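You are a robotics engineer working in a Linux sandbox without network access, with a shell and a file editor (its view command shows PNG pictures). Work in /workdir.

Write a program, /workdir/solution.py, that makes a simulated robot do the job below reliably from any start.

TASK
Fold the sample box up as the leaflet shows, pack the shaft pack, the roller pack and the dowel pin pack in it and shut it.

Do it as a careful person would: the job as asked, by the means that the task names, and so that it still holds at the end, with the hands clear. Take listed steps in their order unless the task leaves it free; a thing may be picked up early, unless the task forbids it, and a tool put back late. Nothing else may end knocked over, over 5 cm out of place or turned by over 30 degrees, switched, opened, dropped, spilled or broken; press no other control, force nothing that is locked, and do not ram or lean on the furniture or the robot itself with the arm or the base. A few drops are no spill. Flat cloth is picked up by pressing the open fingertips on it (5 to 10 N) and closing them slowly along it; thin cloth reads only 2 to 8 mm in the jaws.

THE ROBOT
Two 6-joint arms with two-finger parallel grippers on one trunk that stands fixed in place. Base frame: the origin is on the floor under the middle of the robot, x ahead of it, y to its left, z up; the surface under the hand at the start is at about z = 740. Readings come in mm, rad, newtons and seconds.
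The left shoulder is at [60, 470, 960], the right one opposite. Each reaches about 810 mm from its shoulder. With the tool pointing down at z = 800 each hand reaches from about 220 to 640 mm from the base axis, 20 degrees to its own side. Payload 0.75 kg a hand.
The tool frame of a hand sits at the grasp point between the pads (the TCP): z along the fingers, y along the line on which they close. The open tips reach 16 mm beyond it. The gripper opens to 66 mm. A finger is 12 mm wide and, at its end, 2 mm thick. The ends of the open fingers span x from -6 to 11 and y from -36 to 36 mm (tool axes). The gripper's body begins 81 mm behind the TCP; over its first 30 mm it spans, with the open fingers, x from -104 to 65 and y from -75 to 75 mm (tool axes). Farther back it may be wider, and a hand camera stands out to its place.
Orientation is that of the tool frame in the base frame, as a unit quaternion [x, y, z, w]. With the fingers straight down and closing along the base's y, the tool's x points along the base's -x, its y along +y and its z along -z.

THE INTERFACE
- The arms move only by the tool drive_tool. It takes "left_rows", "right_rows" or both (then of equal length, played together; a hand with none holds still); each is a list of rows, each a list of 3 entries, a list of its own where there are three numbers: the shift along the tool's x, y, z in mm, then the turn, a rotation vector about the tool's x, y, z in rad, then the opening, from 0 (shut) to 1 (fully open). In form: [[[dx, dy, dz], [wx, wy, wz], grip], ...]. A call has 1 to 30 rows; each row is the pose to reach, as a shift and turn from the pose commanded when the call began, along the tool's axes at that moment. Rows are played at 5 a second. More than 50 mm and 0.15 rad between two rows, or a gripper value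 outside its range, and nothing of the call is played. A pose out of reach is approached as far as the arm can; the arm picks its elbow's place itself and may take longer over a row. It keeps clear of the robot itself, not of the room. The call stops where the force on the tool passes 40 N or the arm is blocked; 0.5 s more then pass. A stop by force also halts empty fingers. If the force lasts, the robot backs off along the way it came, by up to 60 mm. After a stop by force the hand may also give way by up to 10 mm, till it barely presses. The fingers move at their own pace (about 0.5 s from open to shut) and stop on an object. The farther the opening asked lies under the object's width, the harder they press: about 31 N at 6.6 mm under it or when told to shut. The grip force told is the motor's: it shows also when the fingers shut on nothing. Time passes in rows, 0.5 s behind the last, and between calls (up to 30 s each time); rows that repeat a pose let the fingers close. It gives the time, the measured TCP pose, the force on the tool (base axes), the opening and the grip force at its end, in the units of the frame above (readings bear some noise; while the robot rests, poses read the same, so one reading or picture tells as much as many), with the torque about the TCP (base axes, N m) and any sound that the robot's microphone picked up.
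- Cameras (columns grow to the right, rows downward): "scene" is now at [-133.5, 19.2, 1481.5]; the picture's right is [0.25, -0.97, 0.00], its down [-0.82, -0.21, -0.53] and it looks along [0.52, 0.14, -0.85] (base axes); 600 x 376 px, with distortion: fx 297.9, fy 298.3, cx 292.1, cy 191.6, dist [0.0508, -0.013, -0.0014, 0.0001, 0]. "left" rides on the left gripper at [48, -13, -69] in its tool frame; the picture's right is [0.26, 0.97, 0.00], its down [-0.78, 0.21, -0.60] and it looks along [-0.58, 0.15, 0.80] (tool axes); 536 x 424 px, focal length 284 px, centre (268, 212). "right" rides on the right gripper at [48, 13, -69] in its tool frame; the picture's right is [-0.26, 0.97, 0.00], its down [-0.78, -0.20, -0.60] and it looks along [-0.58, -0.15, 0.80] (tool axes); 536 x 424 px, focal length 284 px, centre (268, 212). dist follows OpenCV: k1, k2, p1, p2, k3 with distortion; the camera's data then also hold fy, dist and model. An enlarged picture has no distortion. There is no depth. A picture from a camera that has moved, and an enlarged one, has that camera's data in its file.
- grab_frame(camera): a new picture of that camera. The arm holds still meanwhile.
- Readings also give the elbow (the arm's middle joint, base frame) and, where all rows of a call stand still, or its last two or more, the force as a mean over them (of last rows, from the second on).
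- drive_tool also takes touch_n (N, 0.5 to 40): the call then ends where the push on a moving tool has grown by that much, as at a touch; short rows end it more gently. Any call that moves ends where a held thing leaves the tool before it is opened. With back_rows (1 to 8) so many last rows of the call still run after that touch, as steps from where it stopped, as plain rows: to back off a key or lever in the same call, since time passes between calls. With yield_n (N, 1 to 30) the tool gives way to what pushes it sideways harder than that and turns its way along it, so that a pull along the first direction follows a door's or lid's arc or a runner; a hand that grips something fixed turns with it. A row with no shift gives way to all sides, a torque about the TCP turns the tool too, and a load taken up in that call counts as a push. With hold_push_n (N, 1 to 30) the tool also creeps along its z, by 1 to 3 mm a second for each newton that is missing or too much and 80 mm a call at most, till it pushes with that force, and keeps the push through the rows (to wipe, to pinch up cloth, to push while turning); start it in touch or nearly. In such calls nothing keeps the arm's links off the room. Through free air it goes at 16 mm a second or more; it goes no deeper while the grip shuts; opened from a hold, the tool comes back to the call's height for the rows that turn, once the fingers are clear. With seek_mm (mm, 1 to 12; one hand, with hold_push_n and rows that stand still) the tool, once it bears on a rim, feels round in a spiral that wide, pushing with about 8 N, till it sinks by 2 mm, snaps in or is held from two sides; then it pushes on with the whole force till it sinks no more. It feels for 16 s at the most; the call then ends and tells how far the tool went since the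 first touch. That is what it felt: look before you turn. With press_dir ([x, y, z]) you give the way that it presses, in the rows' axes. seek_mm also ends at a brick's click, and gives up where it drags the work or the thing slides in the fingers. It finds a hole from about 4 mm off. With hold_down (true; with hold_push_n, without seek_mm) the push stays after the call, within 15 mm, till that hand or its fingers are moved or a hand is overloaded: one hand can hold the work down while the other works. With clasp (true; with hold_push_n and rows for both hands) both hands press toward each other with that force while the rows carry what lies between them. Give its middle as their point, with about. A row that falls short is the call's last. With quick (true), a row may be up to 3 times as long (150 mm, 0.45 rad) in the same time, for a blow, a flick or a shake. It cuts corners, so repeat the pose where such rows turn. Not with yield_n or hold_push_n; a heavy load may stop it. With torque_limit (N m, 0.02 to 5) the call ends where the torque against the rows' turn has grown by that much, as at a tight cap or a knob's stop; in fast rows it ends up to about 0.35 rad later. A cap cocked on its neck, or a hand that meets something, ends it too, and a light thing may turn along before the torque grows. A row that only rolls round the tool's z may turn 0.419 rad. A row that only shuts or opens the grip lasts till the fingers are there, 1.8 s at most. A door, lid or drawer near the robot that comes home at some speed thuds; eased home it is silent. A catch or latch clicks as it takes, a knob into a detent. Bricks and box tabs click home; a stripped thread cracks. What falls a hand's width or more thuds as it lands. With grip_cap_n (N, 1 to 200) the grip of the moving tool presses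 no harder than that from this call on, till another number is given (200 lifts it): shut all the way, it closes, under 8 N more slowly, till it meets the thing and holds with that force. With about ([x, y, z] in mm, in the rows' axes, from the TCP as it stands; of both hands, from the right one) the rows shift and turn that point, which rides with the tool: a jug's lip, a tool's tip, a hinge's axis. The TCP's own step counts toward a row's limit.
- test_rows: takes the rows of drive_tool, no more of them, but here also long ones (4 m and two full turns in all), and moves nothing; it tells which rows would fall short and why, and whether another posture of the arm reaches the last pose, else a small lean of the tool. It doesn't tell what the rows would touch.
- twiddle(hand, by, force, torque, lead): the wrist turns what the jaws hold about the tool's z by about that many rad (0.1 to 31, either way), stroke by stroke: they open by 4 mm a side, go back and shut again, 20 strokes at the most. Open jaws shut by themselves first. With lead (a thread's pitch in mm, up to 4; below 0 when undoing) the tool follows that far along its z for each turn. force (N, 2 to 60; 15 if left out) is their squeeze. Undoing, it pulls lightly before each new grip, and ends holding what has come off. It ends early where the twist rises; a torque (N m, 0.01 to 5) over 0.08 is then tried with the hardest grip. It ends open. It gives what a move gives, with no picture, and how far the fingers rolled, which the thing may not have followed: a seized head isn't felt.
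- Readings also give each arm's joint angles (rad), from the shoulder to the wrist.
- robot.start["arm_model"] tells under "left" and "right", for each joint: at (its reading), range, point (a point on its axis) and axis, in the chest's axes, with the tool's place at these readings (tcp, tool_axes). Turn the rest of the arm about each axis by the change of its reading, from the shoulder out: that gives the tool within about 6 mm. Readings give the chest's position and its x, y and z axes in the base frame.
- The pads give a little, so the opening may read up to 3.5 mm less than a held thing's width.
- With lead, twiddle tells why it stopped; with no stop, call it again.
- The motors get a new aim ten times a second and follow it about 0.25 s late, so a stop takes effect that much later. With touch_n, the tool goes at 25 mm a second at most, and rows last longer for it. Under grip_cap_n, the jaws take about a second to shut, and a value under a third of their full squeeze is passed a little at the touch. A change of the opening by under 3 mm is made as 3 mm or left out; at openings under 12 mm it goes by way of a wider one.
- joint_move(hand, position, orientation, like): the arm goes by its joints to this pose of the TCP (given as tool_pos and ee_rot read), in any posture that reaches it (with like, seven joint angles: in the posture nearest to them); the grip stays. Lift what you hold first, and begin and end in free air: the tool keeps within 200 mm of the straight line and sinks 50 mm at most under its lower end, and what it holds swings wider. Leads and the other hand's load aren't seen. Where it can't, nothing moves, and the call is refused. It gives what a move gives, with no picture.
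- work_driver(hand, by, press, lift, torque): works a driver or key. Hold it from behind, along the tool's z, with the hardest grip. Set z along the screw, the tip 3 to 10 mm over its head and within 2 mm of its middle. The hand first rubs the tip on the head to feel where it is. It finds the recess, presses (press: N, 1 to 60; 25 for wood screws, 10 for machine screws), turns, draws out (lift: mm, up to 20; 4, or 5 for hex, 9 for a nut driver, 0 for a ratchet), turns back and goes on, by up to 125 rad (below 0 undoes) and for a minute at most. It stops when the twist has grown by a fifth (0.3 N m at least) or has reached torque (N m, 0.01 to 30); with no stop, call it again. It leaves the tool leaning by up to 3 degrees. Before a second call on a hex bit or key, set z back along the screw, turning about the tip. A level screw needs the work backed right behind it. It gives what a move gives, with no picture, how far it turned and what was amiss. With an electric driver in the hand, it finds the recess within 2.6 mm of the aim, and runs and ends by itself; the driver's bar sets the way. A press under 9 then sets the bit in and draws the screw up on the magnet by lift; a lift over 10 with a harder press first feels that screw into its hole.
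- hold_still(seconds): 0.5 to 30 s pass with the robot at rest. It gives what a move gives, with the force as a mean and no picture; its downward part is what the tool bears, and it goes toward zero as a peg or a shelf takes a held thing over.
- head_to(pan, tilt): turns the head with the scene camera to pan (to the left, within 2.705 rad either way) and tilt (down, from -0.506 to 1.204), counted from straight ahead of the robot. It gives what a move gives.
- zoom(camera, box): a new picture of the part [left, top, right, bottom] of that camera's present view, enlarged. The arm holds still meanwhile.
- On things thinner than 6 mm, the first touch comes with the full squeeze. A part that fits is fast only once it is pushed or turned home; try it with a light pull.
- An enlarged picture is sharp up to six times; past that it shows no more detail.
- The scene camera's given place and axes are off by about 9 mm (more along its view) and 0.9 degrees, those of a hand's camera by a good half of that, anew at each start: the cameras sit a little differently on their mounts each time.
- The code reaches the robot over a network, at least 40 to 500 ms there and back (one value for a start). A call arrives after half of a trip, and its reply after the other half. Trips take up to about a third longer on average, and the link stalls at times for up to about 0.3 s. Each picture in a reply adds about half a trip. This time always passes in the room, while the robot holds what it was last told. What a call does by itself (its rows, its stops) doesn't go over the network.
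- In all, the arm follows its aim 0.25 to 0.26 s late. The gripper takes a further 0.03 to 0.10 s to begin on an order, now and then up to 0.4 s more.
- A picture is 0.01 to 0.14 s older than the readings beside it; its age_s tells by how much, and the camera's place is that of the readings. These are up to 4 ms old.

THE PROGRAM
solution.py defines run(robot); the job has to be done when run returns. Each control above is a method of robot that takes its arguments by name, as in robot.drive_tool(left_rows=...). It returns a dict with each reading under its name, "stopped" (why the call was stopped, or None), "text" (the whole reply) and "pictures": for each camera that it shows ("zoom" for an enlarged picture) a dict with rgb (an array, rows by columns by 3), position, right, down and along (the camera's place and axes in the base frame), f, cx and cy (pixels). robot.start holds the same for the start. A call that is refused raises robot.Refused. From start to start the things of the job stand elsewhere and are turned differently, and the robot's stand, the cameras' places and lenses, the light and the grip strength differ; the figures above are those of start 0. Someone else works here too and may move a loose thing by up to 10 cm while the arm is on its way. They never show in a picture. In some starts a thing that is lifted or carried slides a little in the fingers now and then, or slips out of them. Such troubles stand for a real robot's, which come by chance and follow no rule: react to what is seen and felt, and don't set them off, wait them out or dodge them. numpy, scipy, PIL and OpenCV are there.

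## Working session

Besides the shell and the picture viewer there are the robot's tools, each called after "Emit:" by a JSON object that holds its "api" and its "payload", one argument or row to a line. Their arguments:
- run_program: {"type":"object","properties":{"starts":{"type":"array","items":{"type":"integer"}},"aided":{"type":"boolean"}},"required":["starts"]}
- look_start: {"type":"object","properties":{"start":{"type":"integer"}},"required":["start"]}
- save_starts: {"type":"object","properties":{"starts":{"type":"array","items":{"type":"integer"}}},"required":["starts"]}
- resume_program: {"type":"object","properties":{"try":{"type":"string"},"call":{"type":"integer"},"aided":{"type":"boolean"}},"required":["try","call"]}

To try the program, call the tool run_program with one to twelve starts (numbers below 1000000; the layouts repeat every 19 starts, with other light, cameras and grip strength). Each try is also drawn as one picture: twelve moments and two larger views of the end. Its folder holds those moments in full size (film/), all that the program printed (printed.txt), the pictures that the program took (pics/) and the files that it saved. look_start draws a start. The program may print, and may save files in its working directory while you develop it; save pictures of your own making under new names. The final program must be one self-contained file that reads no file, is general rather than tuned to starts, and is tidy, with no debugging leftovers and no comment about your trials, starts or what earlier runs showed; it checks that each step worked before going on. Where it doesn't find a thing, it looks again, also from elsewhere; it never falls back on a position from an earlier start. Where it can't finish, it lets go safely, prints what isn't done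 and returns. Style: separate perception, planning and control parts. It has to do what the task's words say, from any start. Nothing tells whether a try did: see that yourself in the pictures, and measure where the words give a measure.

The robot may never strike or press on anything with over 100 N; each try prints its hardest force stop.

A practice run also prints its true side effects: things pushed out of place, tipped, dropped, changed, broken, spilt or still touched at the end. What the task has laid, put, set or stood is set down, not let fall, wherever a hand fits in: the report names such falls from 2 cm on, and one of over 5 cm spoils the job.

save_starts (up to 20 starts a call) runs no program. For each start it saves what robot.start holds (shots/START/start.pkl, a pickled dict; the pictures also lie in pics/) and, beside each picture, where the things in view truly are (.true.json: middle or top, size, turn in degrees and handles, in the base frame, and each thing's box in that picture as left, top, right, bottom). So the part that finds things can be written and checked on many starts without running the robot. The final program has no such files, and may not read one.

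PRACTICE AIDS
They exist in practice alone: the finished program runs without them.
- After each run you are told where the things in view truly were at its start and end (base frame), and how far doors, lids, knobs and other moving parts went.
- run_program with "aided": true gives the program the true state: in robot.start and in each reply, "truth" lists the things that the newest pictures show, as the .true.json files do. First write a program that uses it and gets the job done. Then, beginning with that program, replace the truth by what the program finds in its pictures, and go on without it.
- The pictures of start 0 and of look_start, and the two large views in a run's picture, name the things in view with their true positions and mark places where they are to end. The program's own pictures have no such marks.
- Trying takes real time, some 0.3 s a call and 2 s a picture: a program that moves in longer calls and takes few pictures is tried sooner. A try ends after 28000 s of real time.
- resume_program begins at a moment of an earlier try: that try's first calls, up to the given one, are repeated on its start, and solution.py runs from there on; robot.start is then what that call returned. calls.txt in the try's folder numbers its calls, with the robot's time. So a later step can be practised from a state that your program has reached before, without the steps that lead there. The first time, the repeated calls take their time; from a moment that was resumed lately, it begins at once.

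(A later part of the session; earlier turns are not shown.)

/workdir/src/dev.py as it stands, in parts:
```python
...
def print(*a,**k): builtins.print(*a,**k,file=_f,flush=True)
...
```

```bash
cd /workdir && cat dry.py geo.py devdraw.py; cat t11.py; cat bak/src/eyes.py
```

```text
"""dry run of solution.py: ideal arms, reports joint margins and clearances per call"""
import sys,os,pickle,json,glob
import numpy as np
from scipy.spatial import cKDTree
os.makedirs('/tmp/dry',exist_ok=True); src=open('/workdir/solution.py').read(); os.chdir('/tmp/dry')
G={};exec(compile(src,'solution.py','exec'),G);globals().update({k:v for k,v in G.items() if k not in('print','__name__')})
S=int(sys.argv[1]) if len(sys.argv)>1 else 10
start=pickle.load(open(f'/workdir/shots/{S}/start.pkl','rb'))
start['truth']=json.load(open(f'/workdir/shots/{S}/pics/000_scene.true.json'))['things']
def surf(c,n=7):
    t=np.linspace(0,1,n);a,b,d=np.meshgrid(t,t,t,indexing='ij');m=(a%1==0)|(b%1==0)|(d%1==0);a,b,d=a[m],b[m],d[m]
    c=c.reshape(2,2,2,3);return sum(c[i,j,k]*((a if i else 1-a)*(b if j else 1-b)*(d if k else 1-d))[:,None] for i in(0,1) for j in(0,1) for k in(0,1))
BODY=np.vstack([surf(b,9) for b in HAND_BODY])
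def fingers(w): return np.vstack([surf(finger_corners(s,w)[4*k:4*k+8],8) for s in(1,-1) for k in range(3)])
def links(h,q):
    p=forward(h,q)[1];t=np.linspace(0,1,15)[:,None]
    return np.vstack([p[1]+(p[2]-p[1])*t,p[2]+(p[3]-p[2])*t])
def card_dist(W,pts):
    out={};fr=fold(W.angles())
    for n,p in PANELS.items():
        q=apply(inv(W.box()@fr[n]),pts);a=(q[:,:2]@p.normals.T-p.offsets).max(1);b=np.abs(q[:,2]-1.5)-1.5
        out[n]=np.where((a<0)&(b<0),np.maximum(a,b),np.hypot(np.maximum(a,0),np.maximum(b,0))).min()
    return out
def check(C,states,tag):
    rep={}
    def low(k,v): rep[k]=min(rep.get(k,1e9),v)
    for st in states:
        P={}
        for h in HANDS:
            a=C.arms[h];q,w=st.get(h,(a.q,a.width));T=C.world.tool(h,q,forward(h,q)[0]);P[h]=(apply(T,BODY),apply(T,fingers(w)),links(h,q))
            if h in st:
                low('margin',100*min((q-LIMITS[:,0]).min(),(LIMITS[:,1]-q).min(),q[2]-CRANK-0.15));low('pitch',np.degrees(abs(q[4])))
                low('table',P[h][0][:,2].min()-TABLE);low('xmin',P[h][0][:,0].min()-142);low('xmax',555-(P[h][0][:,0]-0.7*(P[h][0][:,2]-TABLE)).max())
                for n,d in card_dist(C.world,P[h][0]).items(): low('body-'+n,d)
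                for n,d in card_dist(C.world,P[h][1]).items(): low('fing-'+n,d+6)
        A,B=[np.vstack(P[h][:2]) for h in HANDS]
        low('hands',cKDTree(A).query(B)[0].min()-10);low('arms',min(cKDTree(P['left'][2]).query(B)[0].min(),cKDTree(P['right'][2]).query(A)[0].min())-45)
    bad={k:int(round(v-6*k.startswith('fing')+10*(k=='hands'))) for k,v in rep.items() if v<12}
    f=sys._getframe(2)
    while f.f_code.co_name in('go','settle','g'): f=f.f_back
    if bad: print(f'{f.f_code.co_name}:{f.f_lineno}',tag,bad)
def body_gap(T):
    p=apply(T,BODY); p=p[p[:,2]<880]
    return p[:,0].min()-178 if len(p) else 99
class R:
    Refused=Exception
    def __init__(s): s.start=start
    def __getattr__(s,n): return lambda **k: dict(start,stopped=None,pictures={})
CLK=[0]
def setarm(C,h,q,w):
    a=C.arms[h];a.q=q.copy();a.read=forward(h,q)[0];a.width=w
def play(C,paths,step=30.0,spin=0.11,hold=0,trimmed=False,**o):
    rows=C.rows(paths,step,spin,hold,trimmed);n=len(next(iter(rows.values())));CLK[0]+=n*0.2+0.9
    W={h:(lambda r:max(r['step'].width,55 if 'grip_cap_n' in o or (C.arms[h].width==55) else 0) if r['step'].width==0 and ('grip_cap_n' in o or C.arms[h].width==55) else r['step'].width) for h in rows}
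    for h in rows:
        Cs=[C.arms[h].command]+[r['command'] for r in rows[h]]
        g=np.array([gap(a,b) for a,b in zip(Cs,Cs[1:])]).max(0)
        if g[0]>50 or g[1]>0.15: print('ROW TOO LONG',g)
    check(C,[{h:(rows[h][i]['wanted'],W[h](rows[h][i])) for h in rows} for i in range(n)],'go '+'+'.join(rows))
    for h in rows:
        m=min(min((q-LIMITS[:,0]).min(),(LIMITS[:,1]-q).min()) for q in [r['driven'] for r in rows[h]])
        b=min(body_gap(r['command']) for r in rows[h])
        if m<0.04 or b<8: f=sys._getframe(2); print(f'{f.f_code.co_name}:{f.f_lineno} DRIVEN',h,round(m*100),'body',round(b))
    for h in rows: vars(C.arms[h]).update(rows[h][-1]);setarm(C,h,rows[h][-1]['wanted'],W[h](rows[h][-1]))
def jump(C,h,T):
    a=C.arms[h];q=C.readings_for(h,T);CLK[0]+=3
    check(C,[{h:(a.q+(q-a.q)*t,a.width)} for t in np.linspace(0,1,12)],'jump '+h)
    a.command,a.wanted,a.driven=forward(h,q)[0],q,q;a.step=Step(T,force=np.zeros(3)).after(a.step);setarm(C,h,q,a.width)
Control.play,Control.jump=play,jump
Control.take=(lambda old: lambda s,r: old(s,r) if not hasattr(s,'reply') else None)(Control.take)
Eyes.look=lambda s,*a,**k: {'score':1,'panels':{n:(9,9) for n in PANELS}}
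Eyes.picture=lambda *a,**k:None;G['tipzoom']=G['tile']=lambda *a:None
G['show']=lambda *a:None;G['DRY']=True
G['print']=lambda *a,**k: print(*a) if isinstance(a[0],str) and a[0].startswith(('==','Trace','skip','!')) else None
G['run'](R());print('sim s',round(CLK[0]))
"""static clearance helper: from geo import *"""
import numpy as np
from scipy.spatial import cKDTree
exec(''.join(open(f'/workdir/src/{p}.py').read() for p in ['base','model','vision','survey','control','plan']))
np.set_printoptions(suppress=True,linewidth=200,precision=1)
def surf(c,n=7):
    t=np.linspace(0,1,n);a,b,d=np.meshgrid(t,t,t,indexing='ij');m=(a%1==0)|(b%1==0)|(d%1==0);a,b,d=a[m],b[m],d[m]
    c=c.reshape(2,2,2,3);return sum(c[i,j,k]*((a if i else 1-a)*(b if j else 1-b)*(d if k else 1-d))[:,None] for i in(0,1) for j in(0,1) for k in(0,1))
BODY=np.vstack([surf(b,9) for b in HAND_BODY])
def fingers(w): return np.vstack([surf(finger_corners(s,w)[4*k:4*k+8],8) for s in(1,-1) for k in range(3)])
def links(h,q):
    p=forward(h,q)[1];t=np.linspace(0,1,15)[:,None]
    return np.vstack([p[1]+(p[2]-p[1])*t,p[2]+(p[3]-p[2])*t])
def clear(TL,wL,TR,wR):
    P={}
    for h,T,w in(('left',TL,wL),('right',TR,wR)):
        q=joints_for(h,T)
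        if q is None: return None
        P[h]=(np.vstack([apply(T,BODY),apply(T,fingers(w))]),links(h,q))
    A,B=P['left'][0],P['right'][0]
    return round(cKDTree(A).query(B)[0].min()),round(min(cKDTree(P['left'][1]).query(B)[0].min(),cKDTree(P['right'][1]).query(A)[0].min())-45),round(100*margin('left',TL)),round(100*margin('right',TR))
def card_dist(box,angles,pts):
    out={};fr=fold(angles)
    for n,p in PANELS.items():
        q=apply(inv(box@fr[n]),pts);a=(q[:,:2]@p.normals.T-p.offsets).max(1);b=np.abs(q[:,2]-1.5)-1.5
        out[n]=np.where((a<0)&(b<0),np.maximum(a,b),np.hypot(np.maximum(a,0),np.maximum(b,0))).min()
    return out
def near(box,angles,T,w,lim=8):
    f=card_dist(box,angles,apply(T,fingers(w)));b=card_dist(box,angles,apply(T,BODY))
    r={k:round(v,1) for k,v in f.items() if v<lim};r.update({'B'+k:round(v) for k,v in b.items() if v<lim+6})
    z=apply(T,BODY)[:,2].min()-TABLE
    if z<15:r['table']=round(z)
    return r
def draw_fit(cam,T,angles,name=None,up=1):
    im=cv2.resize(cam.rgb,None,fx=up,fy=up,interpolation=cv2.INTER_CUBIC).copy()
    fr=fold(angles); idx,flat=visible_rim(cam,T,fr)
    for p in rim_pixels(cam,T,fr,idx,flat): cv2.circle(im,tuple(np.round((p+0.5)*up-0.5).astype(int).tolist()),1,(0,255,0),-1)
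    cs,_=cv2.findContours(cv2.resize(cam.blocked,None,fx=up,fy=up),cv2.RETR_LIST,cv2.CHAIN_APPROX_SIMPLE); cv2.drawContours(im,cs,-1,(255,0,0),1)
    if name: cv2.imwrite(name,im[:,:,::-1])
    return im
def tile(ims,name,cols=3,scale=1):
    h=max(i.shape[0] for i in ims);w=max(i.shape[1] for i in ims)
    ims=[np.pad(i,((0,h-i.shape[0]),(0,w-i.shape[1]),(0,0))) for i in ims]
    while len(ims)%cols: ims.append(0*ims[0])
    W=np.vstack([np.hstack(ims[i:i+cols]) for i in range(0,len(ims),cols)])
    cv2.imwrite(name,cv2.resize(W,None,fx=scale,fy=scale,interpolation=cv2.INTER_AREA)[:,:,::-1])
from geo import *
import pickle,time,json
def err(p,t): return np.round([*(p.pose[:2,3]-t['centre'][:2]),(yaw_of(p.pose)-t['yaw']+90)%180-90]).astype(int).tolist(),round(p.match,2),round(p.seen,2),'' if p.size[2]==t['size'][2] else 'SIDE'
def plate(cam): cam.block(apply(inv(cam.T),cuboid(-60,142,-600,600,890,915)),3)
for s in (0,3,5,8,16,18):
    D=pickle.load(open(f'runs/040_start{s}/data.pkl','rb'));cam=Camera(D[0]['pic']);plate(cam);tr=D[0]['truth']
    t=time.time();V=TopView(cam,cam.T);B,sc=V.find_box({},np.array([400.,150]),range(-180,180,3));b=tr['sample box']
    print(s,'box',B[:2,3]-b['centre'][:2],round(yaw_of(B)-b['yaw']),round(sc,2),'leaf',V.find_leaflet().ravel(),'end',V.find_table_end(),round(time.time()-t,2), 'axes same',np.allclose(D[1]['pic']['along'],D[0]['pic']['along'],atol=1e-3))
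    for d in [D[0],D[1],D[3]]+D[-3:]:
        cam=Camera(d['pic'])
        if d['name']=='scene': plate(cam)
        else:
            for side in(1,-1): cam.block(apply(inv(cam.T)@d['read']['right'],finger_corners(side,66)),10)
        t=time.time();P={n:find_pack(cam,cam.T,n,lambda x,y:TABLE) for n in PACKS}
        print('   ',d['name'],d['box'],*[(n[:3],*err(p,tr[n])) for n,p in P.items() if p],round(time.time()-t,1))


class Eyes:
    """Takes pictures and hands them to the world's filter."""

    def __init__(self, robot, world, control):
        self.robot, self.world, self.control = robot, world, control

    def picture(self, name, box=None):
        reply = self.robot.zoom(camera=name, box=box) if box else self.robot.grab_frame(camera=name)
        return self.prepare(name, reply["pictures"]["zoom" if box else name])

    def prepare(self, name, picture):
        cam = Camera(picture)
        cam.hand = None if name == "scene" else name
        cam.q = None if name == "scene" else self.control.arms[name].q.copy()
        to_camera = inv(self.world.camera(cam))
        for hand, arm in self.control.arms.items():
            tool = to_camera @ self.control.tool(hand)
            grow = cam.f[0] * (0.035 if hand == name else 0.012)
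            for side in (1, -1):
                cam.block(apply(tool, finger_corners(side, arm.width)), grow)
            if hand != name:
                for body in HAND_BODY:
                    cam.block(apply(tool, body), grow)
                elbow, wrist = forward(hand, arm.q)[1][2:4]
                for a, b in ((SHOULDER[hand], elbow), (elbow, wrist)):
                    cam.block(apply(to_camera, np.vstack([p + cuboid(-32, 32, -32, 32, -32, 32) for p in (a, b)])), grow)
        if name == "scene":
            cam.block(apply(to_camera, cuboid(-60, 142, -600, 600, 890, 915)), 3)
        return cam

    def look(self, name, box=None, tag=''):
        cam = self.picture(name, box)
        W = self.world
        fit = W.see_box(cam)
        draw_fit(cam, inv(W.box()) @ W.camera(cam), W.angles(), f'fit{self.robot.n:03d}_{name}.png')
        print(f"  #{self.robot.n} {tag} {name}", 'NOFIT' if fit is None else f"s={fit['score']:.2f} n={fit['count']:.0f} z={fit['surprise']:.0f}", np.round(W.x[:2], 1), f'{W.yaw():.1f}',
              ' '.join(f"{k}={v:.0f}" + (f"~{W.sigma(k):.0f}" if W.sigma(k) > 1.5 else '') for k, v in W.angles().items() if abs(v) > 1), '| T', self.robot.tell())
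        return fit

    def scene_zoom(self, centre, radius):
        c = self.scene
        x, y = c.project(np.asarray(centre, float))
        s = c.f[0] * radius / apply(inv(c.T), centre)[2]
        s = min(s, 280)
        x, y = np.clip(x, s, 600 - s), np.clip(y, s * 0.627, 376 - s * 0.627)
        return [int(x - s), int(y - s * 0.627), int(x + s), int(y + s * 0.627)]
```

View /workdir/start0/pics/000_scene.png

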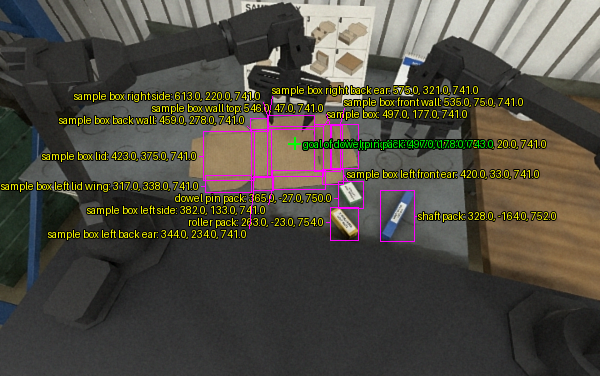

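```bash
cd /workdir && python3 - <<'E'
import json
for s in range(19):
    t={x['name']:x for x in json.load(open(f'shots/{s}/pics/000_scene.true.json'))['things']}
    o=[]
    for n in ['sample box','shaft pack','roller pack','dowel pin pack']:
        x=t.get(n)
        o.append(f"{n[:3]} {x['centre'][0]:.0f},{x['centre'][1]:.0f},{x['yaw']:.0f}" if x else n[:3]+' -')
    oth=[(k,[round(c) for c in v.get('centre',[])],v.get('yaw'),v.get('size')) for k,v in t.items() if 'box' not in k and 'pack' not in k]
    print(s,' | '.join(o),oth)
E
python3 -c "
import pickle
s=pickle.load(open('/workdir/shots/0/start.pkl','rb'));print(list(s.keys()))"; grep -n "EXTRA" runs/044_start10/log.txt | head; grep -h EXTRA runs/03[5-9]*/log.txt runs/04*/log.txt | cut -c1-260 | sort | uniq | head -30
```

```text
0 sam 497,177,21 | sha 328,-164,-20 | rol 263,-23,-133 | dow 365,-27,38 []
1 sam 453,269,35 | sha 418,27,-8 | rol 251,-64,-20 | dow 434,-85,-27 []
2 sam 326,174,10 | sha 363,-95,-4 | rol 493,-212,82 | dow 573,-51,-159 []
3 sam 385,99,-24 | sha 461,-165,-92 | rol 276,-150,-6 | dow 228,-235,-16 []
4 sam 418,340,24 | sha 355,-15,52 | rol 518,66,57 | dow 575,-43,76 [('new wheel', [530, -800, 756], -78.0, [56.0, 56.0, 32.0])]
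5 sam 344,237,10 | sha 411,-79,-54 | rol 259,-85,-133 | dow 251,-273,-162 [('leaflet', [606, 296, 873], -83.0, [420.0, 193.0, 265.0])]
6 sam 392,124,31 | sha 444,-102,18 | rol 311,-271,124 | dow 408,-222,106 []
7 sam 375,147,2 | sha 523,-166,-11 | rol 375,-222,-45 | dow 537,-327,166 []
8 sam 452,286,2 | sha 360,72,2 | rol 487,-61,-93 | dow 596,-116,-76 []
9 sam 449,279,33 | sha 280,-40,128 | rol 406,-105,97 | dow 515,-56,-139 []
10 sam 347,102,-10 | sha 576,-216,97 | rol 481,-209,160 | dow 258,-245,-124 []
11 sam 406,254,14 | sha 493,-35,7 | rol 362,-108,89 | dow 549,-201,108 []
12 sam 347,155,-19 | sha 289,-106,24 | rol 338,-238,174 | dow 514,-202,32 []
13 sam 348,208,-8 | sha 524,-1,161 | rol 302,-178,-113 | dow 271,-68,-140 []
14 sam 381,134,1 | sha 302,-165,-91 | rol 577,-126,-45 | dow 434,-125,-151 []
15 sam 407,132,33 | sha 382,-106,-26 | rol 418,-284,133 | dow 551,-136,-80 []
16 sam 407,305,-22 | sha 502,-29,148 | rol 329,-159,69 | dow 286,-16,-122 []
17 sam 293,161,-2 | sha 357,-91,-2 | rol 471,-175,-77 | dow 371,-287,67 []
18 sam 320,309,11 | sha 296,48,21 | rol 370,-101,-104 | dow 457,37,105 []
['stopped', 'text', 'clock', 'left_tool_pos', 'left_ee_rot', 'left_ft_force', 'left_ft_torque', 'left_width', 'left_grasp_force', 'left_joint angles', 'left_elbow', 'right_tool_pos', 'right_ee_rot', 'right_ft_force', 'right_ft_torque', 'right_width', 'right_grasp_force', 'right_joint angles', 'right_elbow', 'chest position', 'chest axes', 'head pan, tilt', 'pictures', 'arm_model']
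   EXTRA 218 ['stopped in row 3 (right hand): the held thing left the tool; the commanded pose is now the measured one']
   EXTRA 227 [('heard', 'click, click')]
   EXTRA 371 ['stopped in row 4 (right hand): the force on the tool passed its limit at 40 N (the readings are from after the stop); the commanded pose is now the measured one']
   EXTRA 379 [('right hand out of reach, approached as far as the arm can', 'row 1 (row 1: joint 2 at its end (1 is at the shoulder); short by 4.0 mm and 0.0 rad)')]
   EXTRA 474 ['stopped in row 6 (right hand): the force on the tool passed its limit at 49 N (the readings are from after the stop); the commanded pose is now the measured one']
```

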